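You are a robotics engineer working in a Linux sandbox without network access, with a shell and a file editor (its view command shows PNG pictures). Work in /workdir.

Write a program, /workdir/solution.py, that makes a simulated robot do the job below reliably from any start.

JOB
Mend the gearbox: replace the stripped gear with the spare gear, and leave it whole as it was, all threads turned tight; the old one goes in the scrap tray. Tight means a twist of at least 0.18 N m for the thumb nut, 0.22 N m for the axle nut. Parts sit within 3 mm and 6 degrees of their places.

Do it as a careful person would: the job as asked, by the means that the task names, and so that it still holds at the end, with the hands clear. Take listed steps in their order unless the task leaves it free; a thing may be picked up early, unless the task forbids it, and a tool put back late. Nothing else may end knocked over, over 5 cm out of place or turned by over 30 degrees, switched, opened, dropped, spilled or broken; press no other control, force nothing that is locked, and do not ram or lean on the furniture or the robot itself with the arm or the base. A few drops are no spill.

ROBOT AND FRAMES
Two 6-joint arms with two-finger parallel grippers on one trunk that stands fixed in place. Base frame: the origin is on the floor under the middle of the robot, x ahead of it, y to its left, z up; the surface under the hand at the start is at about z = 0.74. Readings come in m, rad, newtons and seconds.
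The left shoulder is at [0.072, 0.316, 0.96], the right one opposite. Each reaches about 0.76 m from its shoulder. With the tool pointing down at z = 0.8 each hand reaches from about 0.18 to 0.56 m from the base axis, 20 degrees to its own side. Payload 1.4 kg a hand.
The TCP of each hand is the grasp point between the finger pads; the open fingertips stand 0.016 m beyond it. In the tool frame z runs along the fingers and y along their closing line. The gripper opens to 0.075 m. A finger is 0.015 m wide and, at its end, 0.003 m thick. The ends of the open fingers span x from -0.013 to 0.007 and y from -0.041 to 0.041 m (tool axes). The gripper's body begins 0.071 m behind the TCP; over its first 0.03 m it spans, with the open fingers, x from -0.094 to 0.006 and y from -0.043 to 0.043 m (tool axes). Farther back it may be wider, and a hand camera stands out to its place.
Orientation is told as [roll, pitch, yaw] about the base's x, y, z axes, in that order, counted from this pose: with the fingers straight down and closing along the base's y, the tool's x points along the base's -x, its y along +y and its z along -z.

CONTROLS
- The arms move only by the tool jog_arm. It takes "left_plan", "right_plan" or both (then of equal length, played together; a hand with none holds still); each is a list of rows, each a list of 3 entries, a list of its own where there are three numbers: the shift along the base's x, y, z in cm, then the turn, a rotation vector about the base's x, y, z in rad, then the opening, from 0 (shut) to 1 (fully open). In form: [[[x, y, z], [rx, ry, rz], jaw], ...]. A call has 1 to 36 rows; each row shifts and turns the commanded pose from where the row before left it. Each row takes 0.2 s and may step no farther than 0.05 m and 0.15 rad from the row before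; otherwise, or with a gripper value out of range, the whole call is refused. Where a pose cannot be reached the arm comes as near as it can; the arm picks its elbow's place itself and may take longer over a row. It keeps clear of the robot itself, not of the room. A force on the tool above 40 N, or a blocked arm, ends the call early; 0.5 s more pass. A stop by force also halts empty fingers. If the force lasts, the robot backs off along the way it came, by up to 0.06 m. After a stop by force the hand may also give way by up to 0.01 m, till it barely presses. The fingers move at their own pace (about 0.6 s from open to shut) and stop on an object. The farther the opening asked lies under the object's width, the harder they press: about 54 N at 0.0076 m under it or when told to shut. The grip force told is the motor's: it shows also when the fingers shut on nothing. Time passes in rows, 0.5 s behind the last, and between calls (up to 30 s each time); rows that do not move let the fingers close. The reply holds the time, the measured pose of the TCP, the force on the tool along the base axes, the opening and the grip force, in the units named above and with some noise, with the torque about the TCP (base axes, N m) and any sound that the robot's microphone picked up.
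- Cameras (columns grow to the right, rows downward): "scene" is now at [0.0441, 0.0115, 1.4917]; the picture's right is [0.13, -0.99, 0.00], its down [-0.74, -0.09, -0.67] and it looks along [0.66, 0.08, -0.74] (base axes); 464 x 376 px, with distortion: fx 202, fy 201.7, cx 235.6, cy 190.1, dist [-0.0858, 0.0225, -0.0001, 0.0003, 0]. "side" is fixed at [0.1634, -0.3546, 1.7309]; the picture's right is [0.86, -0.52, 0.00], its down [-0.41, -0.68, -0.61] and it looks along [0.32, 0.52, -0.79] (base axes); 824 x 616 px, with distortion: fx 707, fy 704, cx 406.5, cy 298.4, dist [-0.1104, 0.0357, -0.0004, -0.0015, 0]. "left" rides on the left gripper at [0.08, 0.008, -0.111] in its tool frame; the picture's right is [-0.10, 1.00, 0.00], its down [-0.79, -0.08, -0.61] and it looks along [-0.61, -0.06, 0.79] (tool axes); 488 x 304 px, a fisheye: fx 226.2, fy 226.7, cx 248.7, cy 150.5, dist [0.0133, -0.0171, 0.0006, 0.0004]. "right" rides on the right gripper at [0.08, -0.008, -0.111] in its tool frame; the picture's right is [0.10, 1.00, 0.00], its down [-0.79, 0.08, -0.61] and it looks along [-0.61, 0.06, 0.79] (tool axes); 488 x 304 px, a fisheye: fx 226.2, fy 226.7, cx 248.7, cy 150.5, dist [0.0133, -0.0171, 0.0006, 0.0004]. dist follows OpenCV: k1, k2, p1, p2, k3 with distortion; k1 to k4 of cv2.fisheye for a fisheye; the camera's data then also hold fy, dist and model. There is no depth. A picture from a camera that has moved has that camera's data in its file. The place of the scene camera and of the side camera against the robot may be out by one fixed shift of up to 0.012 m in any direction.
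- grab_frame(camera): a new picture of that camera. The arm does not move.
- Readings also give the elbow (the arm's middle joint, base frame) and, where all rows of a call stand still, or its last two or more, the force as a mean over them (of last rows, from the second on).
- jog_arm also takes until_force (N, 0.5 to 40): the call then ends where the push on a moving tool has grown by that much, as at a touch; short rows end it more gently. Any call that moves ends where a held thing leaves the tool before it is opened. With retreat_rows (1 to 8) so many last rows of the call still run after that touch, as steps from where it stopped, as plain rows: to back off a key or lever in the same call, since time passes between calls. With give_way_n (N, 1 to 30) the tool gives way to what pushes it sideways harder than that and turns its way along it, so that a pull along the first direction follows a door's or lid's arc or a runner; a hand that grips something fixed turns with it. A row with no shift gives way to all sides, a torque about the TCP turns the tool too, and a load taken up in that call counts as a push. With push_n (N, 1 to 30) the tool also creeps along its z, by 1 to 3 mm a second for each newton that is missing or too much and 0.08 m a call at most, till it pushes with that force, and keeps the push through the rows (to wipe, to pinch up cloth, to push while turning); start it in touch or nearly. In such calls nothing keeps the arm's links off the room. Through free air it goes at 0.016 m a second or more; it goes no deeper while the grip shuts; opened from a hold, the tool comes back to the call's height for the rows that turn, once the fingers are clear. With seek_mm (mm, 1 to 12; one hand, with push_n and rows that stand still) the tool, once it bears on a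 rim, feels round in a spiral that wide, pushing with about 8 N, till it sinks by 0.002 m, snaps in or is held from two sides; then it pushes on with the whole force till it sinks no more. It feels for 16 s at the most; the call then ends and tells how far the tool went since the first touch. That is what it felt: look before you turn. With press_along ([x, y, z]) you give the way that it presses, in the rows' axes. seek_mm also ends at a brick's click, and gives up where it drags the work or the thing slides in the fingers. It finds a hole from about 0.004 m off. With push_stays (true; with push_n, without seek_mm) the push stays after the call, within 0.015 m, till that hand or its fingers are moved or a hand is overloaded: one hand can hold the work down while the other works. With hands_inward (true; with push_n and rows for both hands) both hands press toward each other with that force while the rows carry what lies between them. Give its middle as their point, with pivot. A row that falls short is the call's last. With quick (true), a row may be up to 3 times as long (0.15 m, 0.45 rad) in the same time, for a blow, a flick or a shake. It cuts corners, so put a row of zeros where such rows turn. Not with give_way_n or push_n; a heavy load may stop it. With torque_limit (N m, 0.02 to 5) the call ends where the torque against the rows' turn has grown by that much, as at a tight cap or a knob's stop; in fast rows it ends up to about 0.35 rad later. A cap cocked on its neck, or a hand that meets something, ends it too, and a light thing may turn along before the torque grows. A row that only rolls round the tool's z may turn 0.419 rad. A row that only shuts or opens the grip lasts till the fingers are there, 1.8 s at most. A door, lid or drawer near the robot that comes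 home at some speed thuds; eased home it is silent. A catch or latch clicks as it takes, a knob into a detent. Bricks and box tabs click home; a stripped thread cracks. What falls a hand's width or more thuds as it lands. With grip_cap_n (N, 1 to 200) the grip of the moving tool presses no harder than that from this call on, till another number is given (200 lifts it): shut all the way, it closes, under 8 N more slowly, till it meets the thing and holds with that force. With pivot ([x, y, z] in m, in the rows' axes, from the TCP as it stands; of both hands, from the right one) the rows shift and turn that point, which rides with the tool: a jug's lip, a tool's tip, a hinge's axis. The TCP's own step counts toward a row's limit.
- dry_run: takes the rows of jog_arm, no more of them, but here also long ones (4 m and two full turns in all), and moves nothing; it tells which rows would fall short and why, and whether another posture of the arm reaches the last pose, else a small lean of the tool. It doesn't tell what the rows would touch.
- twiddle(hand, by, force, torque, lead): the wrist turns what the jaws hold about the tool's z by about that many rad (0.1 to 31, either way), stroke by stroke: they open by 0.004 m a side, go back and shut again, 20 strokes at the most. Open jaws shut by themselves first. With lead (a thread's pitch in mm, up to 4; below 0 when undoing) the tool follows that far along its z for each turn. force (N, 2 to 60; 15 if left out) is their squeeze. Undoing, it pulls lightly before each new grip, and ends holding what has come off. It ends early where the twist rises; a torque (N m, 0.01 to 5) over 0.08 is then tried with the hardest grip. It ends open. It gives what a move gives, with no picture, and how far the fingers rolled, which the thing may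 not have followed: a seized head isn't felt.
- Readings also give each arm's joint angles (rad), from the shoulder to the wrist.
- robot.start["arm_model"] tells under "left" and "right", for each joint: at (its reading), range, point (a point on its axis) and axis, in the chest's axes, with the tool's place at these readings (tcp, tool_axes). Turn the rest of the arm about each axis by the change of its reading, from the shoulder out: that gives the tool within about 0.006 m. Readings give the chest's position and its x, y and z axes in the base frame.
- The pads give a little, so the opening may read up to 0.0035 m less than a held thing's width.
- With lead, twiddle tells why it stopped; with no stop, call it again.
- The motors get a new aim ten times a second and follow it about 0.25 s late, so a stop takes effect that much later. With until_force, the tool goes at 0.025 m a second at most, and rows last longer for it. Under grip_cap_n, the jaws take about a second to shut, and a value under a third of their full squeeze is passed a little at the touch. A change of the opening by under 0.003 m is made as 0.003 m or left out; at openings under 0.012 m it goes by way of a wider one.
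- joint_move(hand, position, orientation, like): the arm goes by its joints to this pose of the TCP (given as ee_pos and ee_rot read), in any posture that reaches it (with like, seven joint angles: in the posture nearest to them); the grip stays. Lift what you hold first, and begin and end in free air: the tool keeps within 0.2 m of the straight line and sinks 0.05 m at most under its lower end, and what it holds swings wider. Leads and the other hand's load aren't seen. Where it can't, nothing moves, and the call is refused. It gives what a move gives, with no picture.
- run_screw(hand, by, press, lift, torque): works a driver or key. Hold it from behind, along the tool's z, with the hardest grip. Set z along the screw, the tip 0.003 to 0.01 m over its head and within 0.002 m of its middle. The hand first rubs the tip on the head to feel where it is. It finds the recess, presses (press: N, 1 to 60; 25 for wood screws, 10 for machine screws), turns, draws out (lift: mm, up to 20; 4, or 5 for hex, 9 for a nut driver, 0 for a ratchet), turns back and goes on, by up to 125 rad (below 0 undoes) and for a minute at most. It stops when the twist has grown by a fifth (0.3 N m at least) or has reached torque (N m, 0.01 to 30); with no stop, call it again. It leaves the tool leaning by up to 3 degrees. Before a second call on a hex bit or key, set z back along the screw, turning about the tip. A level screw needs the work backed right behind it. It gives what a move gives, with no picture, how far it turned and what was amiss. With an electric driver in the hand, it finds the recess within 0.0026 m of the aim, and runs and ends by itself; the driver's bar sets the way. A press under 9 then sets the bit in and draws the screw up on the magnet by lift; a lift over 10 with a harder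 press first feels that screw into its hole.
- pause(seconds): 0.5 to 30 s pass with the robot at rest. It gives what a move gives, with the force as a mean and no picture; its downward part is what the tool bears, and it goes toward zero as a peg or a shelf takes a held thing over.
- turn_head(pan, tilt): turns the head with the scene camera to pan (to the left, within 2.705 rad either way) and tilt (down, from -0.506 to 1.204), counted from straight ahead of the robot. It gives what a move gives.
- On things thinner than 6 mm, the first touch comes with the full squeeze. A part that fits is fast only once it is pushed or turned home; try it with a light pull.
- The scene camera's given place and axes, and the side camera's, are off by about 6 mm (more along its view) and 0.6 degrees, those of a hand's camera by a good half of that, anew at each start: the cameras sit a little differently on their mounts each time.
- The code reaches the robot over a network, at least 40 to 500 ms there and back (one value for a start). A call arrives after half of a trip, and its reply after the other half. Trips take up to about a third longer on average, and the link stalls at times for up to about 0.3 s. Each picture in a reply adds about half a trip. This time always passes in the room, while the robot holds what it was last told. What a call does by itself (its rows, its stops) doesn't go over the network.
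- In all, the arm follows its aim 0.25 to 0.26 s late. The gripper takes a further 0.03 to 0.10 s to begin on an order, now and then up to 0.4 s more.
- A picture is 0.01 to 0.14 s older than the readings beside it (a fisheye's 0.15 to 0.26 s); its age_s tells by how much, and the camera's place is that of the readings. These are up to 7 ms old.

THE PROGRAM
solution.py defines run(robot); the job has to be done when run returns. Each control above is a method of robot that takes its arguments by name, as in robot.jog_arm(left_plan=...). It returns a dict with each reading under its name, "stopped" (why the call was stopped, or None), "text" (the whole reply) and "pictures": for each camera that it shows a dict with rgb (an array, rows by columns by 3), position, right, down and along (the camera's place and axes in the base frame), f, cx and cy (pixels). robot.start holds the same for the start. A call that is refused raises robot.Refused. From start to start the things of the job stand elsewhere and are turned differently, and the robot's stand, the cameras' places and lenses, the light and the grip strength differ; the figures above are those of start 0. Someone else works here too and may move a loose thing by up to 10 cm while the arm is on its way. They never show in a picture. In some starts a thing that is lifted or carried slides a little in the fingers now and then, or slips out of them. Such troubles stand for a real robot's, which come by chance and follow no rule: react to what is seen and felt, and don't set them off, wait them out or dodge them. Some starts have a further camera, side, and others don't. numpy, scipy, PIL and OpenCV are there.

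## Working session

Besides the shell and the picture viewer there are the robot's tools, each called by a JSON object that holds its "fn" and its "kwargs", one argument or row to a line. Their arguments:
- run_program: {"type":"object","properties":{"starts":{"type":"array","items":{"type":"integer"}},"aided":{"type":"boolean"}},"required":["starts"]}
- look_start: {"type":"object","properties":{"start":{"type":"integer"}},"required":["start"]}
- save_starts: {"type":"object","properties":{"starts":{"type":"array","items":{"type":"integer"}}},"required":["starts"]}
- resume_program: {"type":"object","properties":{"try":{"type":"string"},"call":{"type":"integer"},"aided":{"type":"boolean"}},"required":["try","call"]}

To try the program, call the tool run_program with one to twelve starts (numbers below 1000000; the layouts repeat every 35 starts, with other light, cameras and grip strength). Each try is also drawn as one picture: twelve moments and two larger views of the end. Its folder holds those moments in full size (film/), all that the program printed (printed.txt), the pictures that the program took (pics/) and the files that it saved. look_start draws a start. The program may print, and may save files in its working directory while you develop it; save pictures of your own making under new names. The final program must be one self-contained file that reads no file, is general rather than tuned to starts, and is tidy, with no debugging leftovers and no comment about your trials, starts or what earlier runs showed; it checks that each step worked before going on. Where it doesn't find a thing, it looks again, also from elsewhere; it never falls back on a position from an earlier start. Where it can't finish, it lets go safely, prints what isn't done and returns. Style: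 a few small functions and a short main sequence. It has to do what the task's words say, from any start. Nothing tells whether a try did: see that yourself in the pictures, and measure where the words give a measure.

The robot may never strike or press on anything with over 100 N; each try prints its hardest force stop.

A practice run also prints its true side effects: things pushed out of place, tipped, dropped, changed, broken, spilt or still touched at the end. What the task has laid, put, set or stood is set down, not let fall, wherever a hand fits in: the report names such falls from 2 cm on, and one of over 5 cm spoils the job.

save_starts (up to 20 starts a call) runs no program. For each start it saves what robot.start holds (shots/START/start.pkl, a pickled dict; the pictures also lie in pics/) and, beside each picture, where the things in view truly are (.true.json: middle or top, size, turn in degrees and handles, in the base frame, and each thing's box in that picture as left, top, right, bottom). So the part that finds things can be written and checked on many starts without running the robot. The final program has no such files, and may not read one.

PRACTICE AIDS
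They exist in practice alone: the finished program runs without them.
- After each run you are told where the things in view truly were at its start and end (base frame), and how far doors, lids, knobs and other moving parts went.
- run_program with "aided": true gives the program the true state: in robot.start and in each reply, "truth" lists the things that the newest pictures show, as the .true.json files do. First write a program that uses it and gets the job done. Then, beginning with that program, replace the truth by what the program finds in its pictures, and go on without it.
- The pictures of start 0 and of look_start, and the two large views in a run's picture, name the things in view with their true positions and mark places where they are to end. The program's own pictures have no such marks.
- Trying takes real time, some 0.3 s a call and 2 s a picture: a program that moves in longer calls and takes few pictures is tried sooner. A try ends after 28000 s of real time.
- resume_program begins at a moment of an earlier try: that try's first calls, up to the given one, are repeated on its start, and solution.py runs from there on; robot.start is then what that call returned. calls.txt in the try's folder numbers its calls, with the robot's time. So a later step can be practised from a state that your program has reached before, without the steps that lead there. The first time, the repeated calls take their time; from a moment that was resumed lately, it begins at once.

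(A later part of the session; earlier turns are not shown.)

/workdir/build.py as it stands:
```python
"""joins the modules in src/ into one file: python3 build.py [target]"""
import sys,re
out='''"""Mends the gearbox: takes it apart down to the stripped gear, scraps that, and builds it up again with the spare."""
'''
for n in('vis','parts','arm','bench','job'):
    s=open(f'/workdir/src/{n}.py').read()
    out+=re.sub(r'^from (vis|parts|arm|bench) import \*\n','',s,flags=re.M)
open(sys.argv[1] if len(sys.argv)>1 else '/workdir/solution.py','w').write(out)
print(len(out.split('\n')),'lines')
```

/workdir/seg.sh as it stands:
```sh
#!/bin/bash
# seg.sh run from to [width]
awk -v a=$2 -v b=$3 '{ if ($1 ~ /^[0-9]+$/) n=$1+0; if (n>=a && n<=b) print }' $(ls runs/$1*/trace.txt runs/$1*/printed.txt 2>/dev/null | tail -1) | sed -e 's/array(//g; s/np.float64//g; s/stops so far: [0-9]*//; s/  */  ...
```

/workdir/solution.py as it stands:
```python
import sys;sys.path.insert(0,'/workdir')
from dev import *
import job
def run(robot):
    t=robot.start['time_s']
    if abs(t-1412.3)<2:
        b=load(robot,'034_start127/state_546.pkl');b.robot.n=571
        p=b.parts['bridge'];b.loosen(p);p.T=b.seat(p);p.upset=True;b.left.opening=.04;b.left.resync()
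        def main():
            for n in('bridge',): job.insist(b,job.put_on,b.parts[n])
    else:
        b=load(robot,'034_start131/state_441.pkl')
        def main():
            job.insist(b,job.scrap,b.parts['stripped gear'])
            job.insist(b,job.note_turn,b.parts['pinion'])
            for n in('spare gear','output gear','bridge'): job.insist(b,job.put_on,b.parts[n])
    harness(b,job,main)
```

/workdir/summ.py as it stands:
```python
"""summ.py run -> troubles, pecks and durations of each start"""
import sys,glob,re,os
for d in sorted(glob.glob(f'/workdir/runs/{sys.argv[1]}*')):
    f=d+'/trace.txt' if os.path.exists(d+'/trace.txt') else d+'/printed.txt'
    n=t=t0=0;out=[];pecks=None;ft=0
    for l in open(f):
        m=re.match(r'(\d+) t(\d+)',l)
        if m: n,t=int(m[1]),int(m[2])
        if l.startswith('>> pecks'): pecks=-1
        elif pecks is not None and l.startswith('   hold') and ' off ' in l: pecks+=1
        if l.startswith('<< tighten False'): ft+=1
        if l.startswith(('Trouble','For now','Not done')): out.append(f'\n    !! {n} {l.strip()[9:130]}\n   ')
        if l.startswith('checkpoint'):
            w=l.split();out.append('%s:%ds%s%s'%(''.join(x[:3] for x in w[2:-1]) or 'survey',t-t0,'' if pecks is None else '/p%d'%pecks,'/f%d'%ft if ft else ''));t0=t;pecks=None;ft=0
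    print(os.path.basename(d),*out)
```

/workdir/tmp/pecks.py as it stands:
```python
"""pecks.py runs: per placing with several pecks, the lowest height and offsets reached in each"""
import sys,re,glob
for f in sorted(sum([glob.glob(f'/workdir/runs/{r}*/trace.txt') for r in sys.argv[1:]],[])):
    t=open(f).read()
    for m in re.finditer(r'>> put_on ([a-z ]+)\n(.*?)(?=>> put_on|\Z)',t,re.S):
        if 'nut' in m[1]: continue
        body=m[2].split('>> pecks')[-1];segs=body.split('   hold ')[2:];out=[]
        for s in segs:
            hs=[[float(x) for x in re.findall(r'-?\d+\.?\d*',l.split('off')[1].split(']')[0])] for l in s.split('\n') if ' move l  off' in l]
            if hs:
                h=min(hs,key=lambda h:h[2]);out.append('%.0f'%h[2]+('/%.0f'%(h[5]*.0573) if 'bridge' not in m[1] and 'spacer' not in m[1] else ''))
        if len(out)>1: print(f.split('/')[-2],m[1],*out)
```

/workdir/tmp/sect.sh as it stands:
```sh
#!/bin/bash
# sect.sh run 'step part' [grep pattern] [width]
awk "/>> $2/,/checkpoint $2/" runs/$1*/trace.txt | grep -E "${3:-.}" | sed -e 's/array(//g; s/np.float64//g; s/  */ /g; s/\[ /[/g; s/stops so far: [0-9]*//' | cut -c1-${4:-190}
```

```bash
cd /workdir && ./seg.sh 035_start127 0 9999 170 | grep -vE "^[0-9]+ t[0-9]+ (fit|nudge)" | head -42; echo; tmp/sect.sh 036_start131 'scrap stripped gear' '^(<<|>>|Trouble|For)| move r| fit r' 200 | tail -32; python3 summ.py 036; python3 tmp/pecks.py 035 036
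```

```text
>> put_on bridge
573 t1419 move l tcp [-39.6 -38.8 198.9] yaw 0 miss [0.4 1.2 -1.1] F [5.5 -1.7 1.1] w 74.9 
<< height_on_pin None 
>> fetch bridge
>> stray_poses bridge
>> inspect bridge
576 t1424 move l tcp [-6.2 -35. 170.8] yaw 36 miss [-0.6 0.3 -0.5] F [-5.4 0.3 -1.8] w 74.9 
577 t1426 move l tcp [-5.6 -37.4 167.4] yaw 36 miss [0. -2.1 0.4] F [0.5 0.2 0.7] w 74.9 
580 t1429 move l tcp [-6.8 -36.9 188.1] yaw 36 miss [-1.2 -1. 0.3] F [-5.3 0.8 -1.8] w 74.9 
581 t1434 move l tcp [-6. -26.2 189.3] yaw -44 miss [-1. -0.5 -0. ] F [4.1 0.6 2.2] w 74.9 
582 t1436 move l tcp [-2.8 -24.2 157. ] yaw -44 miss [2.2 1.5 1.4] F [-0.4 -0.4 1.7] w 74.9 
<< inspect True cpu 15.9 [480.9 283.3 799.6] up [-14. -11. 98.] yaw -57 [([480., 282., 804.]), -148.0, 10)]
<< makeshift left [457.2 268. 815.7] yaw 33 lean 20 w 41 False 
585 t1455 move l tcp [-6.3 -24.1 187.6] yaw -43 miss [-1.3 1.5 -1.9] F [-6.1 -0.2 -1.6] w 59.0 
586 t1460 move l tcp [-49.2 -34.1 115.3] yaw 32 miss [0.5 -1.6 1.6] F [3.3 -0.3 -0.6] w 59.0 
<< sight True 
<< hover_over left [456.8 267.7 815.7] yaw 33 lean 20 w 41 False 
589 t1465 move l tcp [-50.2 -35.9 76.1] yaw 32 miss [0. -3. 0.4] F [-0.1 -0.1 2.3] w 59.0 
591 t1469 grip 0 w 41.4 tcp [-50.8 -32.7 76.4] yaw 33 
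592 t1471 move l at [480.1 284.3 822. ] miss [0. 0.8 -2.6] F [0.5 -0.3 -4.2] w 41.4 
 hold bridge 158/0.74 [-21.7 0.5 25.5] [-188.3 -18.1] at [480.3 283.4 821.3] -57 [([480., 282., 825.]), -147.0, 9)]
>> park
<< free_spot [379.6 401.7 739.7] up [-2. -1. 100.] yaw -158 
594 t1475 move l at [478.2 284.2 906.7] miss [-2. 0.9 -2.9] F [0.5 -0.2 -3.8] w 41.4 
595 t1481 move l at [378.7 402.6 816.9] miss [-1.1 0.9 1.7] F [2.9 -0.2 -3.1] w 41.4 
596 t1483 move l at [378.5 400.5 779. ] miss [-1. -1.2 -0.7] F [0.3 -0.1 -0.6] w 41.4 
 hold bridge 169/0.79 [-21.2 0.5 25.5] [-202.4 -41.5] at [373.2 402.2 778.5] -158 [([374., 403., 782.]), 112.0, 1)]
<< is_bare True 
599 t1488 move l at [379.6 403.6 741.4] miss [-0. 1.7 5.9] F [-4.4 -1.4 6.2] w 41.0 
601 t1491 grip 59 w 59.0 at [379.2 403.5 741.8] 
602 t1493 move l tcp [-136.3 126.3 52. ] yaw -68 miss [1.1 -0.5 1.3] F [0.5 -0.3 -2. ] w 59.0 
<< set_down True 
>> upright_poses bridge
603 t1496 move l tcp [-134.9 126.9 104.4] yaw -68 miss [1.4 0.6 2.2] F [0.7 0.4 -0.6] w 62.3 
605 t1505 move l tcp [-126.1 103.5 103.1] yaw 112 miss [1.3 0.5 2. ] F [1.8 1.5 0. ] w 62.3 
606 t1508 move l tcp [-129.3 102.1 50.7] yaw 112 miss [-2. -0.9 -1.3] F [-0.8 -0.2 1.7] w 62.3 
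<< sight True 
<< hover_over left [379.5 402.7 757. ] yaw 112 lean 0 w 41 True 
609 t1513 move l tcp [-127. 102.4 16.6] yaw 112 miss [0.5 0.2 -0.4] F [-0.1 0. 1.3] w 62.3 
610 t1514 grip 0 w 41.8 tcp [-126.9 102.3 16.3] yaw 112 
611 t1516 move l at [379.8 403.3 763.9] miss [-0.2 0.5 -1.1] F [-0.1 0.2 -3.3] w 41.8 
>> pecks

>> park
<< free_spot [420. 80.2 740.1] up [0. 0. 100.] yaw -96 
<< is_bare True 
<< set_down True 
>> fetch stripped gear
>> upright_poses stripped gear
465 t1095 move r tcp [-93.4 -170.2 99.3] yaw 48 miss [-2.8 0.3 -2. ] F [-2.6 -2.3 1. ] w 48.0 
466 t1098 move r tcp [-90.8 -171. 66.1] yaw 48 miss [-0.2 -0.5 -1.1] F [0.2 0.6 1.7] w 48.0 
468 t1098 fit r err [0.6 0.8 -2.8 29.3 -10. 4.7] box None 
468 t1098 fit r err [-13.5 14.2 4.7 2.6 -73.7 -28.4] box None 
468 t1098 fit r err [-13.6 14. 4.8 2.8 -73.4 -27.9] box None 
468 t1098 fit r err [-13.3 14.2 4.6 2.9 -73.6 -28.6] box None stripped gear 93/0.45 ([422.3, 83.3]), -95) [([422., 87., 754.]), -95.0, 0)]
468 t1098 fit r err [-13.1 14.2 4.7 3. -73.4 -28.4] box None stripped gear 93/0.45 ([422.3, 83.4]), -95) [([422., 87., 754.]), -95.0, 0)]
<< sight True cpu 1.3
<< hover_over right [418.2 78.7 772.2] yaw 49 lean 52 w 27 True cpu 1.5
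469 t1104 move r tcp [-89.3 -167.3 31.1] yaw 49 miss [0.2 -0.7 -1.1] F [-1.9 -1.7 1. ] w 48.0 
471 t1108 move r at [423.1 83. 763.5] miss [-0.1 0.4 -1.5] F [-0.9 -0.8 -2.5] w 27.1 
472 t1109 move r at [423.2 84.7 784.1] miss [0.3 1.4 -1.1] F [-0.2 0.2 -2.6] w 27.1 
473 t1115 move r at [722.2 -188.9 801.3] miss [5.2 1.6 12.2] F [-3.2 -1.4 0.1] w 27.1 
475 t1115 fit r err [-13.1 14.2 4.7 3. -73.4 -28.4] box None stripped gear 93/0.45 hand [21.7 0.1 24. ] [-788.2 -5.8] at [722.2 -187.8 801.6] [([718., -193., 815.]), -150.0, 2)]
476 t1115 fit r err [-13.1 14.2 4.7 3. -73.4 -28.4] box None stripped gear 104/0.20 hand [21.7 0.1 24. ] [-788.2 -5.8] at [722.2 -187.8 801.6] [([718., -193., 815.]), -150.0, 2)]
476 t1115 fit r err [-13.2 9.4 4.7 1.8 -76.6 -40.2] box None tray 158/0.81 stripped gear 104/0.20 hand [21.7 0.1 24. ] [-788.2 -5.8] at [723.6 -194.1 802. ] ([727.7, -187.5]), 103) [([722., -186., 744
476 t1115 fit r err [-13.4 9.7 4.7 1.9 -76.7 -33.1] box None tray 158/0.81 stripped gear 104/0.20 hand [21.7 0.1 24. ] [-788.2 -5.8] at [723.3 -192.9 802. ] ([727.5, -186.2]), 103) [([722., -186., 744
<< sight True 
477 t1121 move r at [718. -187.3 744.6] miss [2.1 0.8 4.5] F [-6.2 -1.1 0.3] w 27.1 
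480 t1125 move r tcp [203. -432.6 57.9] yaw -7 miss [-1. -0.2 -7. ] F [1.2 0.5 -1.2] w 45.1 
<< set_down True 
>> withdraw
>> free_hands
483 t1128 move r tcp [202.3 -432.1 94.5] yaw -7 miss [-0.2 1. -6.7] F [-0.7 -0.5 -2.2] w 45.1 
484 t1135 move r tcp [-207.4 -562.8 213. ] yaw 0 miss [0.2 -1.5 3. ] F [2.2 0.6 0.7] w 45.1 
<< is_in_tray True [718. -187.3 740. ] up [0. -0. 100.] yaw -151 [([713., -190., 758.]), -150.0, 0)]
036_start131 strgea:1135s spagea:103s/p1 outgea:74s/p3 bri:56s/p1
035_start127 bridge 33 2
036_start131 output gear 83/0 84/0 -0/0
```

```bash
cd /workdir && python3 build.py && python3 tmp/lint.py; wc -l solution.py src/*.py
```

```text
1891 lines
1891 lines
  1890 solution.py
   267 src/arm.py
   216 src/bench.py
   804 src/job.py
    98 src/parts.py
   508 src/vis.py
  3783 total
```

```bash
cd /workdir && cat src/job.py
```

```text
from bench import *


# ---------------------------------------------------------------- finding the things

class Lost(Failed):
    """A loose part is not to be found, or can't be gripped where it lies."""


def on_table(T):
    return upright([*T[:2, 3], TABLE_Z], yaw_of(T))


def wake(bench, arm):
    """Raise the open hand and learn how its camera sits."""
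    arm.resync()
    bench.move(arm, raised(arm.tool, 0.97 - arm.tool[2, 3]))
    for y, yaw in ((0.2, -0.9), (0.12, -1.4), (0.3, -0.3)):
        bench.move(arm, hand_pose([0.28, y * arm.sign, 0.97], yaw * arm.sign))
        if arm.calibrate() > SEEN:
            return
    raise Failed(f'the {arm.side} camera does not show the fingers')


def gearbox_poses(bench, view):
    """Where the gearbox may stand: under something like its axle nut, turned so that its bridge lies on red."""
    nut, bridge = bench.parts['axle nut'], bench.parts['bridge']
    level = np.array([0, 0, nut.seat[2, 3]])
    end = apply(bridge.seat, np.array([[x, y, 0.01] for x in (-0.015, 0.015) for y in np.linspace(-0.09, -0.03, 7)]))
    for _, T in likely_poses(view, nut, np.array([0.5, view.T[1, 3], TABLE_Z]) + level, 0.25, [], ANY):
        poses = [upright(T[:3, 3] - level, yaw) for yaw in np.radians(np.arange(0, 360, 3))]
        red = [view.likeness[view.pixels(view.project(apply(G, end)))][:, RED].mean() for G in poses]
        yield poses[np.argmax(ndimage.gaussian_filter1d(red, 2, mode='wrap'))]


def find_gearbox(bench):
    arm, whole = bench.left, [part for part in bench.parts.values() if part.name not in ('spare gear', 'tray')]
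    for y in (0.26, 0.1, 0.34):
        bench.travel(arm, hand_pose([0.41, y, 0.99], 0, 0.35))
        view = arm.view()
        for T in list(gearbox_poses(bench, view)):
            bench.mounted, arm.error = whole, np.zeros(6)
            for part in whole:
                part.T = T @ part.seat
            bench.fit(view, arm, None, ADRIFT, WIDE)
            if (bench.gearbox_found() or 0) > SEEN:
                return
        bench.mounted, arm.error = [], np.zeros(6)
        for part in whole:
            part.T = None
    raise Failed('the gearbox was not found')


def square_up(bench):
    """Look at the gearbox from several places, and set its pose so that the hand's way between them agrees."""
    arm, seen, read = bench.left, [], []
    for offset in ([-0.04, -0.05, 0.2], [-0.04, 0.05, 0.2], [-0.04, -0.05, 0.2], [-0.04, -0.16, 0.2]):
        bench.travel(arm, hand_pose(bench.frame.T[:3, 3] + offset, 0, 0.15))
        view = arm.view()
        bench.fit(view, arm, None, ADRIFT, WIDE)
        for part in (bench.parts['wheel'], bench.parts['axle nut']):
            examine(view, part, [part.T], bench.standing(part), ON_SEAT)
        bench.fit(view, arm)
        if (bench.gearbox_found() or 0) > SEEN:
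            seen.append(apply(inv(bench.frame.T), arm.tool[:3, 3])[:2] @ [1, 1j])
            read.append(arm.reading[:2, 3] @ [1, 1j])
        if len(seen) > 1:
            yaw = np.angle(np.vdot(np.array(seen) - np.mean(seen), np.array(read) - np.mean(read)))
            origin = np.mean(read) - np.mean(seen) * np.exp(1j * yaw)
            change = upright([origin.real, origin.imag, TABLE_Z], yaw) @ inv(bench.frame.T)
            arm.correct(change @ arm.tool)
            for part in bench.mounted:
                part.T = change @ part.T
    if len(seen) < 3:
        raise Failed('the gearbox could not be measured')


def views_of_table(bench):
    """Pictures of the table from the head and, from more and more places, from the left hand."""
    yield bench.overview()
    if not bench.held:
        bench.left.opening = OPEN
        for x, y, yaw in ((-0.02, 0, 0), (0.03, -0.08, 1.5), (-0.12, -0.15, -0.5), (-0.18, -0.1, 0), (-0.15, 0.05, 0.8),
                          (0.03, 0.08, -1.5), (-0.17, 0.08, -1.6)):
            bench.travel(bench.left, hand_pose(bench.frame.T[:3, 3] + [x, y, 0.22], yaw, 0.15))
            yield bench.look(bench.left)
            yield bench.overview()
    for pan in (0.4, -0.4, 0.0):
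        bench.robot.turn_head(pan=pan, tilt=1.0)
        yield bench.overview()


def upright_poses(bench, part):
    """Poses in which a loose thing may stand on the table: the last one known, then what ever more pictures suggest."""
    if part.T is not None and not part.upset:
        yield part.T
    part.T = None
    for view in views_of_table(bench):
        for score, T in likely_poses(view, part, np.array([0.5, 0.18, TABLE_Z]), 0.52, bench.standing()):
            if score > 0.35:
                part.upset = False
                yield T
                part.T = None


def vantages(bench, part, p):
    """Arms and poses from which a part at p can be seen closely."""
    heights = height_map(bench.standing(), 0.012)
    for arm, lean, off in product(bench.arms, (0.15, -0.3, 0.6, 0.85), (0.7, -0.7, 1.5, -1.5, 0)):
        tool = hand_pose(p, arm.chain.bearing(p) + off, lean) @ pose([0, 0, -0.045 - part.height / 2])
        tool = raised(tool, lift_needed(heights, tool, OPEN) + 0.012)
        if bench.has_room(arm, tool, OPEN, heights, BARELY):
            yield arm, tool


def inspect(bench, part, p):
    """Look closely at a place from two sides; whether the part lies there, and if so note how."""
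    part.T, views = None, []
    for arm, tool in list(islice(vantages(bench, part, p), 2)):
        arm.opening = OPEN
        bench.travel(arm, tool)
        views.append(bench.look(arm))
    T = find_lie(views, part, p, bench.standing())
    if T is not None and part.reversible and T[2, 2] < 0:
        T = T @ pose([0, 0, part.height], rotation([0, np.pi, 0]))
    part.upset = T is None or T[2, 2] < 0.97 or T[2, 3] > TABLE_Z + 0.006
    part.T = T if part.upset else on_table(T)
    return T is not None


def stray_poses(bench, part):
    """Poses of a part that may lie in any way: where it was last known, then where most pictures have its colour."""
    if part.T is not None and inspect(bench, part, apply(part.T, part.middle)):
        yield part.T
    part.T = None
    votes = [(p, 1 if view.fisheye else 0.2) for view in views_of_table(bench)
             for p in stray_places(view, part, bench.standing()) if 0.17 < p[0] < 0.72]
    for _ in range(8):
        if votes:
            best = max(votes, key=lambda vote: sum(weight for p, weight in votes if norm(p - vote[0]) < 0.03))[0]
            votes = [vote for vote in votes if norm(vote[0] - best) > 0.04]
            if inspect(bench, part, best):
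                yield part.T


def sight(bench, arm, part, reach=NEAR):
    """Whether a picture from where the hand is shows the loose thing, where it was thought to be or near there."""
    view, guess = bench.look(arm), part.T
    error, slack = arm.error, TRACKED if arm is bench.left else ADRIFT
    near_by = [] if part.upset else likely_poses(view, part, guess[:3, 3], 0.12, bench.standing(part))
    for part.T in [guess] + [T if part.is_long else upright(T[:3, 3], yaw_of(guess)) for _, T in near_by]:
        arm.error = error
        bench.fit(view, arm, part, slack, reach)
        find_turn(view, part, bench.standing(part))
        arm.error = error
        bench.fit(view, arm, part, slack, reach)
        if part.found > SEEN - 0.1 * part.upset and part.shown > 15:
            return True
    arm.error, part.T = error, guess
    return False


# ---------------------------------------------------------------- taking from the table

Grasp = namedtuple('Grasp', 'arm tool width opening as_wished')
LEANS = np.radians([-34, 47])  # as far as the hand can lean near the table


def grasp_yaw(bench, arm, lean, part, T, heights, margins):
    """The handiest yaw, if any, for gripping a part that stands at T in the way it has to be held on its seat."""
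    bearing, period = arm.chain.bearing(T[:3, 3]), part.period or 0.25
    first = wrapped(yaw_of(T) + bench.hand_yaw(part) - yaw_of(bench.seat(part)) - bearing, period)
    for off in sorted(first + period * np.arange(-8, 9), key=abs):
        tool = grasp_pose(part, T[:3, 3], bearing + off, lean)
        if abs(off) < 2 and bench.has_room(arm, tool, part.opening, heights, margins):
            return bearing + off


def ways_round(bench, part):
    """Cost, arm, tool pose and width of the grips on a part that lies in any way; the cheap ones can set it upright."""
    axis = part.T[:3, 1 if part.is_long else 2]
    yaws, leans = np.arctan2(axis[1], axis[0]) + np.arange(24) * np.pi / 12, np.r_[np.linspace(*LEANS, 10), 0.9]
    waists, stations = enumerate(part.waists), (0, -0.025, 0.025, -0.055, 0.055) if part.is_long else (0,)
    for (rank, (z, width, angle)), y, arm, yaw, lean in product(waists, stations, bench.arms, yaws, leans):
        tool = hand_pose(apply(part.T, np.array([0, y, z])), yaw, lean) @ pose(-PAD)
        off = abs(wrapped(yaw - arm.chain.bearing(tool[:3, 3])))
        askew = np.arcsin(min(1, abs(tool[:3, 1] @ axis)))
        if off < 2 and abs(askew - angle) < 0.3:
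            upright_at = lean_of(inv(part.T) @ tool)
            tilt_left = abs(upright_at - np.clip(upright_at, *LEANS)) + 2 * askew
            awkward = 0.2 * abs(lean) + 0.1 * abs(upright_at) + 0.05 * off + 0.2 * rank + 0.3 * (arm is bench.right)
            yield tilt_left + awkward + 6 * abs(y), arm, tool, width


def makeshift(bench, part):
    """The best grasp that a part allows as it lies, or None."""
    heights = {margins: np.maximum(height_map(bench.standing(part), margins.gap), height_map([part], 0.004))
               for margins in (ROOMY, EASY, BARELY)}
    choices = sorted(product(ways_round(bench, part), heights), key=lambda choice: choice[0][0] - 2 * choice[1].elbow)
    for (_, arm, tool, width), margins in choices:
        opening, waist = min(width + 0.018, OPEN), apply(tool, PAD)
        tool = raised(tool, lift_needed(heights[margins], tool, opening))
        if (apply(tool, hand_points(opening))[:, 2].min() < waist[2] - 0.002
                and bench.has_room(arm, tool, opening, heights[margins], margins)):
            return Grasp(arm, tool, width, opening, False)


def choose_grasp(bench, part, arm, lean):
    """The grasp with this arm and lean if the part can be had so, else a makeshift."""
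    heights = height_map(bench.standing(part), EASY.gap)
    yaw = None if part.upset else grasp_yaw(bench, arm, lean, part, part.T, heights, EASY)
    if yaw is None:
        return makeshift(bench, part)
    return Grasp(arm, grasp_pose(part, part.T[:3, 3], yaw, lean), part.width, part.opening, True)


def hover_over(bench, part, arm, lean):
    """Stand a hand over a loose part and see it there; the grasp for it, or None."""
    for _ in range(3):
        grasp, guess = choose_grasp(bench, part, arm, lean), part.T
        if grasp is None:
            return None
        grasp.arm.opening, top = grasp.opening, apply(guess, part.hull)[:, 2].max()
        bench.travel(grasp.arm, raised(grasp.tool, max(0.035, top + 0.028 - grasp.tool[2, 3])))
        if not sight(bench, grasp.arm, part):
            return None
        shift, turn = np.split(difference(part.T, guess), 2)
        if norm(shift) < 0.006 and (part.upset or norm(turn) < 0.15):
            follow = pose(shift) if part.upset else part.T @ inv(guess)
            return grasp._replace(tool=follow @ grasp.tool)


def locate(bench, part, arm, lean):
    """Find a loose part and stand a hand over it; return how that hand is to take it."""
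    bench.loosen(part)
    seen = None
    for search in (stray_poses, upright_poses) if part.upset else (upright_poses, stray_poses):
        for part.T in search(bench, part) if seen is None else ():
            grasp = hover_over(bench, part, arm, lean)
            if grasp:
                return grasp
            seen = part.T if search is stray_poses else None
    part.T, part.upset = seen, True
    raise Lost(f'the {part.name} is nowhere to be had')


def come_to(bench, arm, goal):
    bench.move(arm, goal, speed=0.006)
    bench.trim(arm, goal, 0.0015)
    if arm.tool[2, 3] > goal[2, 3] + 0.006:
        bench.barred.append(goal)
        bench.move(arm, raised(arm.tool, 0.02), speed=0.01)
        raise Failed('something is in the way of the fingers')


def take(bench, arm, part, width):
    opening = arm.opening
    arm.grip(0, grip_cap_n=200)
    if abs(arm.width - width) > 0.006:
        bench.barred.append(arm.tool)
        arm.grip(opening)
        raise Failed(f'the fingers missed the {part.name}')
    bench.hold(arm, part)


def fetch(bench, part, arm, lean):
    """Take a loose part with this arm and lean, first setting it upright or elsewhere if it can't be had so."""
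    for _ in range(6):
        grasp = locate(bench, part, arm, lean)
        part.upset = True
        come_to(bench, grasp.arm, grasp.tool)
        take(bench, grasp.arm, part, grasp.width)
        bench.move(grasp.arm, raised(grasp.arm.tool, 0.025), speed=0.01)
        if grasp.as_wished:
            return
        bench.check_hold(grasp.arm)
        park(bench, arm, lean)
    raise Failed(f'the {part.name} could not be gripped as needed')


# ---------------------------------------------------------------- setting down

def stance(part, in_hand):
    """The pose in which a hand at yaw 0 leaves its part at the table's origin, as upright as the hand can lean."""
    T = hand_pose(np.zeros(3), 0, np.clip(lean_of(inv(in_hand)), *LEANS)) @ in_hand
    T[:3, 3] -= [*apply(T, part.middle)[:2], apply(T, part.points)[:, 2].min() - TABLE_Z]
    return raised(T, max(0, lift_needed(height_map([], 0), T @ inv(in_hand), part.opening) - 0.003))


def is_upright(T):
    return T[2, 2] > 0.985


def spots_near(near, handing_over):
    """Places on the table, the nearest first; the strip that both arms reach is kept for a hand-over."""
    end, start = (0.09, 0.04) if handing_over else (0.62, 0.16)
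    spots = [np.array([x, y, 0]) for x in np.arange(0.28, 0.55, 0.02) for y in np.arange(-0.16, end, 0.02)]
    outlying = lambda p: max(0, start - p[1]) + max(0, abs(p[0] - 0.4) - 0.08)
    return sorted(spots, key=lambda p: norm((p - near)[:2]) + 2 * outlying(p))


def free_spot(bench, part, in_hand, arm, near, next_arm, next_lean):
    """A pose on the table in which a part can be left by this arm, and taken again with the next arm and lean."""
    stood, spots = stance(part, in_hand), spots_near(near, bench.right in (arm, next_arm))
    others = bench.standing(part) + bench.taken
    future = others + list(bench.reserved.values())
    for things, gap, margins in ((future, 0.028, ROOMY), (future, 0.014, ROOMY), (others, 0.014, EASY)):
        wide, close = height_map(things, gap), height_map(things, margins.gap)
        has_room = lambda tool: bench.has_room(arm, tool, part.opening, close, margins)
        for p, off in product(spots, (0, 0.5, -0.5, 1, -1, 1.5, -1.5)):
            T = upright(p, arm.chain.bearing(p) + off) @ stood
            X, tool = apply(T, part.hull), T @ inv(in_hand)
            if (X[:, 0].min() > 0.245 and X[:, 1].max() < bench.frame.T[1, 3] + 0.25
< truncated lines 314-441 >
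... = bench.held, bench.seat(bench.held)
    if part.mesh:
        driver, bearing = bench.parts[part.mesh[0]], bench.left.chain.bearing(seat[:3, 3])
        turn += part.mesh[1] * wrapped(yaw_of(driver.T) - yaw_of(bench.seat(driver)), driver.period)
        hand_yaw = bearing + np.clip(wrapped(hand_yaw - bearing), -1.47, 1.47)
    rest = wrapped(hand_yaw - turn - yaw_of(seat @ inv(bench.in_hand)))
    return seat @ upright(yaw=turn + rest - (wrapped(rest, part.period) if part.period and not part.pitch else 0))


def pecks(bench, hand_yaw):
    """Lower the held part down its pin as far as it goes, and yield its height; then lift, look and aim anew."""
    arm, part, seat = bench.left, bench.held, seat_for_held(bench, hand_yaw, 0)
    height = lambda: (arm.tool @ bench.in_hand - seat)[2, 3]
    aim = lambda h: raised(seat, h) @ inv(bench.in_hand)
    level, taught = part.clear - part.seat[2, 3] + 0.004, bench.taught.get(part)
    bench.travel(arm, aim(level + 0.012))
    bench.check_hold(arm, taught)
    turns = cycle(TURNS)
    for x, y in SHIFTS:
        turn = part.key_span * next(turns) if level < part.key_height + 0.008 else 0
        seat = pose(rotation([0, 0, hand_yaw]) @ [0.0009 * x, 0.0009 * y, 0]) @ seat_for_held(bench, hand_yaw, turn)
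        bench.move(arm, aim(level), speed=0.005)
        bench.check_hold(arm, taught)
        bench.trim(arm, aim(height()), 0.0006)
        target = height()
        while part.run + 0.001 < height() < target + 0.004:
            target = max(height() - 0.014, part.run - 0.004)
            bench.move(arm, aim(target), speed=0.004)
        yield height()
        level = level if part.pitch else height() + 0.004
        bench.move(arm, aim(level + 0.004), speed=0.005)
    raise Failed(f'the {part.name} does not go on')


def slide_on(bench, part):
    """Put the held part down on its seat."""
    next(height for height in pecks(bench, bench.hand_yaw(part)) if height < 0.004)
    part.T = bench.left.tool @ bench.in_hand
    bench.let_go(bench.left)


# ---------------------------------------------------------------- nuts

TIGHT = 0.44  # N m as read, with the wrist's friction


def arc(T, centre, angle):
    """The poses, row by row, in which a hand at T turns about an upright axis."""
    return [twist(np.r_[0, 0, 0, 0, 0, a], centre) @ T for a in np.linspace(0, angle, int(abs(angle) / 0.115) + 2)[1:]]


def stroke(bench, part, angle, press=0.0, **options):
    """Shut on a nut and turn it, with the command lower by press; whether the turn ran to its end."""
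    arm = bench.left
    arm.opening = 0
    arm.queue([arm.aim] * 2)
    ran_free = arm.follow(arm.joints(arc(raised(arm.tool, -press), part.T[:3, 3], angle)), grip_cap_n=200, **options)
    bench.check_grip(arm)
    if arm.width < part.width - 0.008:
        raise Failed(f'the {part.name} is not on its stud')
    return ran_free


def comes_away(arm):
    """Pull lightly on the gripped nut; whether it is off its thread."""
    start = arm.tool
    for pull in (0.016, 0.024, 0.032):
        arm.go(raised(start, pull), speed=0.012)
        if arm.tool[2, 3] > start[2, 3] + 0.009:
            return True
        if arm.force[2] < -6:
            return False
    arm.go(start, speed=0.012)
    return False


def swing_back(bench, part, yaw, bias):
    """Open and go round the nut to this yaw, aiming off by bias; return how to aim off next time."""
    arm, centre = bench.left, part.T[:3, 3]
    goal, bearing = grasp_pose(part, centre, yaw, part.lean), arm.chain.bearing(centre)
    angle = wrapped(yaw - bearing) - wrapped(yaw_of(arm.tool) - bearing)
    arm.resync()
    arm.opening = part.opening
    arm.queue([arm.aim] * 2)
    poses = arc(grasp_pose(part, centre, yaw - angle, part.lean), centre, angle)
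    if not arm.follow(arm.joints([pose(bias * (i + 1) / len(poses)) @ T for i, T in enumerate(poses)])):
        raise Failed(f'the hand was stopped at the {part.name}: {arm.stopped}')
    bench.look(arm)
    miss = (goal - arm.tool)[:3, 3]
    bench.trim(arm, goal, 0.002, 0.003)
    return np.clip(bias + 0.7 * miss, -0.008, 0.008)


def unscrew(bench, part):
    """Undo a nut stroke by stroke, with a light pull after the last ones, and end holding it."""
    arm, bias, (first, last) = bench.left, np.zeros(3), part.span
    approach(bench, part, first)
    bench.loosen(part)
    top, step = bench.seat(part)[2, 3] + part.run, part.pitch * (last - first) / (2 * np.pi)
    for _ in range(int(1.6 * part.run / step)):
        in_hand = inv(arm.tool) @ part.T
        part.T = raised(part.T, min(step, top - part.T[2, 3]))
        if stroke(bench, part, last - first) and part.T[2, 3] > top - 0.001 and comes_away(arm):
            part.T = arm.tool @ in_hand
            return bench.hold(arm, part)
        bias = swing_back(bench, part, first, bias)
    raise Failed(f'the {part.name} does not come off its thread')


def start_thread(bench, part):
    """Set the held nut on its stud and turn it till it stands a light pull; return how far it still has to go."""
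    last, first = part.span
    angle = min(first - last, 2.4)
    for _ in pecks(bench, first):
        part.T = raised(bench.seat(part), part.run)
        stroke(bench, part, -angle, 0.002, torque_limit=0.5)
        if not comes_away(bench.left):
            bench.release()
            return part.run - part.pitch * angle / (2 * np.pi)


def tighten(arm, part, room):
    """Grip a nut and turn it on in small steps, through room at most; whether its twist grew to TIGHT."""
    arm.grip(0, grip_cap_n=200)
    start, torques = arm.reading, [0.0]
    for angle in np.arange(0.07, min(room, 0.9), 0.05):
        arm.play([twist(np.r_[0, 0, 0, 0, 0, -angle], part.T[:3, 3]) @ start] * 2)
        torques.append(arm.torque[2])
        if min(torques[-2:]) > TIGHT:
            return True
        if arm.stopped or angle > 0.2 and max(torques) < 0.2:
            break
    return False


def screw_on(bench, part):
    """Start the held nut on its thread, run it down and turn it tight."""
    arm, (last, first) = bench.left, part.span
    to_go, limit, span = start_thread(bench, part), 0.25, first - last
    bias = swing_back(bench, part, first, np.zeros(3))
    while to_go > -part.run / 2:
        start = arm.tool
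        ran_free = stroke(bench, part, -span, 0.002, torque_limit=limit if to_go < 0.002 else 0.5)
        turned = span / 2 - wrapped(yaw_of(arm.tool) - yaw_of(start) + span / 2)
        to_go -= part.pitch * max(turned, 0.3) / (2 * np.pi)
        part.T = raised(bench.seat(part), max(to_go, 0))
        bias = swing_back(bench, part, first, bias)
        if not ran_free:
            if tighten(arm, part, span):
                return bench.let_go(arm)
            limit = min(limit + 0.05, 0.45)
            swing_back(bench, part, first, np.zeros(3))
    raise Failed(f'the {part.name} does not get tight')


# ---------------------------------------------------------------- the steps of the job

ORDER = ['spare gear', 'output gear', 'bridge', 'far thumb nut', 'near thumb nut', 'wheel', 'spacer', 'axle nut']
TRAY_FLOOR = 0.004


def survey(bench):
    """Wake both arms, find the gearbox, the spare gear and the tray, and plan the holds and the parking."""
    parts = bench.parts
    for arm in (bench.right, bench.left):
        wake(bench, arm)
    find_gearbox(bench)
    square_up(bench)
    parts['output gear'].T = upright(parts['output gear'].T[:3, 3], yaw_of(parts['wheel'].T))
    bench.travel(bench.left, hand_pose([0.26, bench.frame.T[1, 3] + 0.1, 0.97], 0))
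    for name in ('tray', 'spare gear'):
        parts[name].T = next(upright_poses(bench, parts[name]), None)
    for name in ORDER + ['stripped gear']:
        plan_hold(bench, parts[name])
    for name in ('wheel', 'bridge', 'output gear'):
        reserve_spot(bench, parts[name])


def take_off(bench, part):
    """Take a part off the gearbox and end holding it."""
    if part.pitch:
        unscrew(bench, part)
    else:
        approach(bench, part, bench.hand_yaw(part))
        bench.taught[part] = bench.left.error
        take(bench, bench.left, part, part.width)
    lift_off(bench)


def get(bench, part):
    """Have a part in the left hand, from wherever it is."""
    if is_on_pin(bench, part):
        take_off(bench, part)
    else:
        fetch(bench, part, bench.left, part.lean)


def put_aside(bench, part):
    """Park a part; one that is off the gearbox but can't be had is left for later."""
    try:
        get(bench, part)
        park(bench, bench.left, part.lean)
    except Lost as trouble:
        print(f'For now, {trouble}.')


def way_into_tray(bench, part, tray):
    """Arm, yaw and lean with which a part can be stood in the tray, and where: short of its middle if that is far."""
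    heights = height_map(bench.standing(part, tray), EASY.gap)
    aims = [(ROOMY, 0), (ROOMY, 0.01), (EASY, 0.012), (BARELY, 0.015)]
    holds = [(arm, lean) for leans in ((0, 30, 42), (52,)) for arm in bench.arms for lean in np.radians(leans)]
    as_held = [(bench.holder, lean_of(inv(bench.in_hand)))] if bench.held else []
    for (margins, short), (arm, lean) in [*product(aims[:-1], as_held), *product(aims, holds)]:
        offset = rotation([0, 0, arm.chain.bearing(tray.T[:3, 3])]) @ [-short, 0, TRAY_FLOOR]
        yaw = grasp_yaw(bench, arm, lean, part, pose(offset) @ tray.T, heights, margins)
        if yaw is not None:
            return arm, yaw, lean, offset
    raise Failed('the scrap tray is out of reach')


def put_in_tray(bench, part):
    """Stand a part in the tray, with a new grip if need be; False if the tray is not where it was thought."""
    tray = bench.parts['tray']
    for _ in range(5):
        guess, (arm, yaw, lean, offset) = tray.T, way_into_tray(bench, part, tray)
        if bench.holder is not arm or abs(lean_of(inv(bench.in_hand)) - lean) > 0.2:
            if bench.held:
                park(bench, arm, lean)
            fetch(bench, part, arm, lean)
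            continue
        in_tray = lambda: upright(tray.T[:3, 3] + offset, yaw - yaw_of(inv(bench.in_hand)))
        bench.travel(arm, raised(in_tray(), 0.045) @ inv(bench.in_hand))
        bench.check_hold(arm)
        if not sight(bench, arm, tray, WIDE):
            return False
        if norm((tray.T - guess)[:2, 3]) < 0.012 and set_down(bench, in_tray()):
            return True
    return False


def is_in_tray(bench, part):
    """Whether the head's camera, with the hands out of its way, shows the part in the tray."""
    tray = bench.parts['tray']
    withdraw(bench)
    places = stray_places(bench.overview(), part, bench.standing(part))
    return tray.T is not None and any(norm(p[:2] - tray.T[:2, 3]) < 0.055 for p in places)


def scrap(bench, part):
    """Get the stripped gear into the tray, from wherever it is."""
    tray = bench.parts['tray']
    if is_on_pin(bench, part):
        take_off(bench, part)
    elif is_in_tray(bench, part):
        return
    for tray.T in upright_poses(bench, tray):
        if put_in_tray(bench, part):
            break
    if not is_in_tray(bench, part):
        raise Failed(f'the {part.name} is not in the tray')


def note_turn(bench, part):
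    overlook(bench)
    if not examine(bench.look(bench.left), part, [part.T], bench.standing(part), ON_SEAT):
        raise Failed(f'the teeth of the {part.name} do not show')


def put_on(bench, part):
    """Fetch a part, put it on its seat, a nut turned tight, and see that it sits there."""
    get(bench, part)
    (screw_on if part.pitch else slide_on)(bench, part)
    if not is_seated(bench, part):
        overlook(bench)
        if not is_seated(bench, part):
            raise Failed(f'the {part.name} is not on its seat')
    part.T = upright(bench.seat(part)[:3, 3], yaw_of(bench.seat(part) if part.is_long else part.T))
    bench.mounted.append(part)


def free_hands(bench):
    """Park what is held, to be looked at closely when it is next needed, and open a hand that is shut."""
    for arm in bench.arms:
        arm.resync()
        if arm is bench.holder:
            part = bench.held
            if norm((apply(arm.tool, arm.point) - bench.seat(part)[:3, 3])[:2]) < 0.01:
                lift_off(bench)
            park(bench, arm, part.lean)
            part.upset = True
        if arm.opening == 0:
            arm.grip(np.clip(arm.width + 0.015, 0.04, OPEN))


def withdraw(bench):
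    """Take both hands away from the work, empty."""
    free_hands(bench)
    for arm in sorted(bench.arms, key=lambda arm: -arm.tool[2, 3]):
        bench.rest(arm)


def give_up_hold(bench):
    """Lower the held part till it bears on something, and let it go there."""
    arm = bench.holder
    arm.go(raised(arm.tool, TABLE_Z - apply(arm.tool, arm.point)[2]), speed=0.005, until_force=10)
    bench.let_go(arm)


def insist(bench, step, *parts):
    """Do a step, beginning it anew a few times if something goes wrong; whether it got done."""
    for attempt in range(6):
        try:
            if attempt:
                free_hands(bench)
            step(bench, *parts)
            return True
        except (Failed, bench.robot.Refused) as trouble:
            print(f'Trouble: {trouble}.')
    return False


# ---------------------------------------------------------------- the job

def take_apart(bench, parts):
    """Take these parts off, the last first, and gather any that got away; whether they are all off."""
    for part in reversed(parts):
        if part not in bench.parked and not insist(bench, put_aside, part):
            return False
        for stray in (bench.parts[name] for name in ORDER[1:]):
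            if stray not in bench.mounted + bench.parked + [part]:
                insist(bench, put_aside, stray)
    return True


def build_up(bench, parts):
    return all(part in bench.mounted or insist(bench, put_on, part) for part in parts)


def mend(bench):
    """Replace the gear; whether the old one is in the tray."""
    parts, old = [bench.parts[name] for name in ORDER], bench.parts['stripped gear']
    if not (insist(bench, survey) and take_apart(bench, parts[1:])):
        return False
    scrapped = insist(bench, scrap, old)
    if old not in bench.mounted and insist(bench, note_turn, bench.parts['pinion']):
        if not build_up(bench, parts) and bench.parts['wheel'] in bench.mounted and take_apart(bench, parts[-3:]):
            build_up(bench, parts)
    return scrapped or insist(bench, scrap, old)


def finish(bench, scrapped):
    """Leave the hands empty and clear, and tell what is not done."""
    if not insist(bench, withdraw) and bench.held and insist(bench, give_up_hold):
        insist(bench, withdraw)
    for name in ORDER:
        if bench.parts[name] not in bench.mounted:
            print(f'Not done: the {name} is not in its place.')
    if not scrapped:
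        print('Not done: the stripped gear is not in the scrap tray.')


def run(robot):
    bench = Bench(robot)
    finish(bench, mend(bench))
```

```bash
cd /workdir && mkdir -p attic/src_037 && cp src/*.py attic/src_037/ && cp solution.py attic/solution_037.py && head -30 solution.py
```

```text
"""Mends the gearbox: takes it apart down to the stripped gear, scraps that, and builds it up again with the spare."""
from collections import namedtuple
from copy import copy
from functools import lru_cache
from itertools import cycle, islice, product

import cv2
import numpy as np
from scipy import ndimage
from scipy.spatial.transform import Rotation as Rot


# ---------------------------------------------------------------- poses

def rotation(vector):
    return cv2.Rodrigues(np.asarray(vector, float))[0]


def rotvec(R):
    return Rot.from_matrix(R).as_rotvec()


def pose(p=(0, 0, 0), R=np.eye(3)):
    T = np.eye(4)
    T[:3, :3], T[:3, 3] = R, p
    return T


def upright(p=(0, 0, 0), yaw=0.0):
    return pose(p, rotation([0, 0, yaw]))
```

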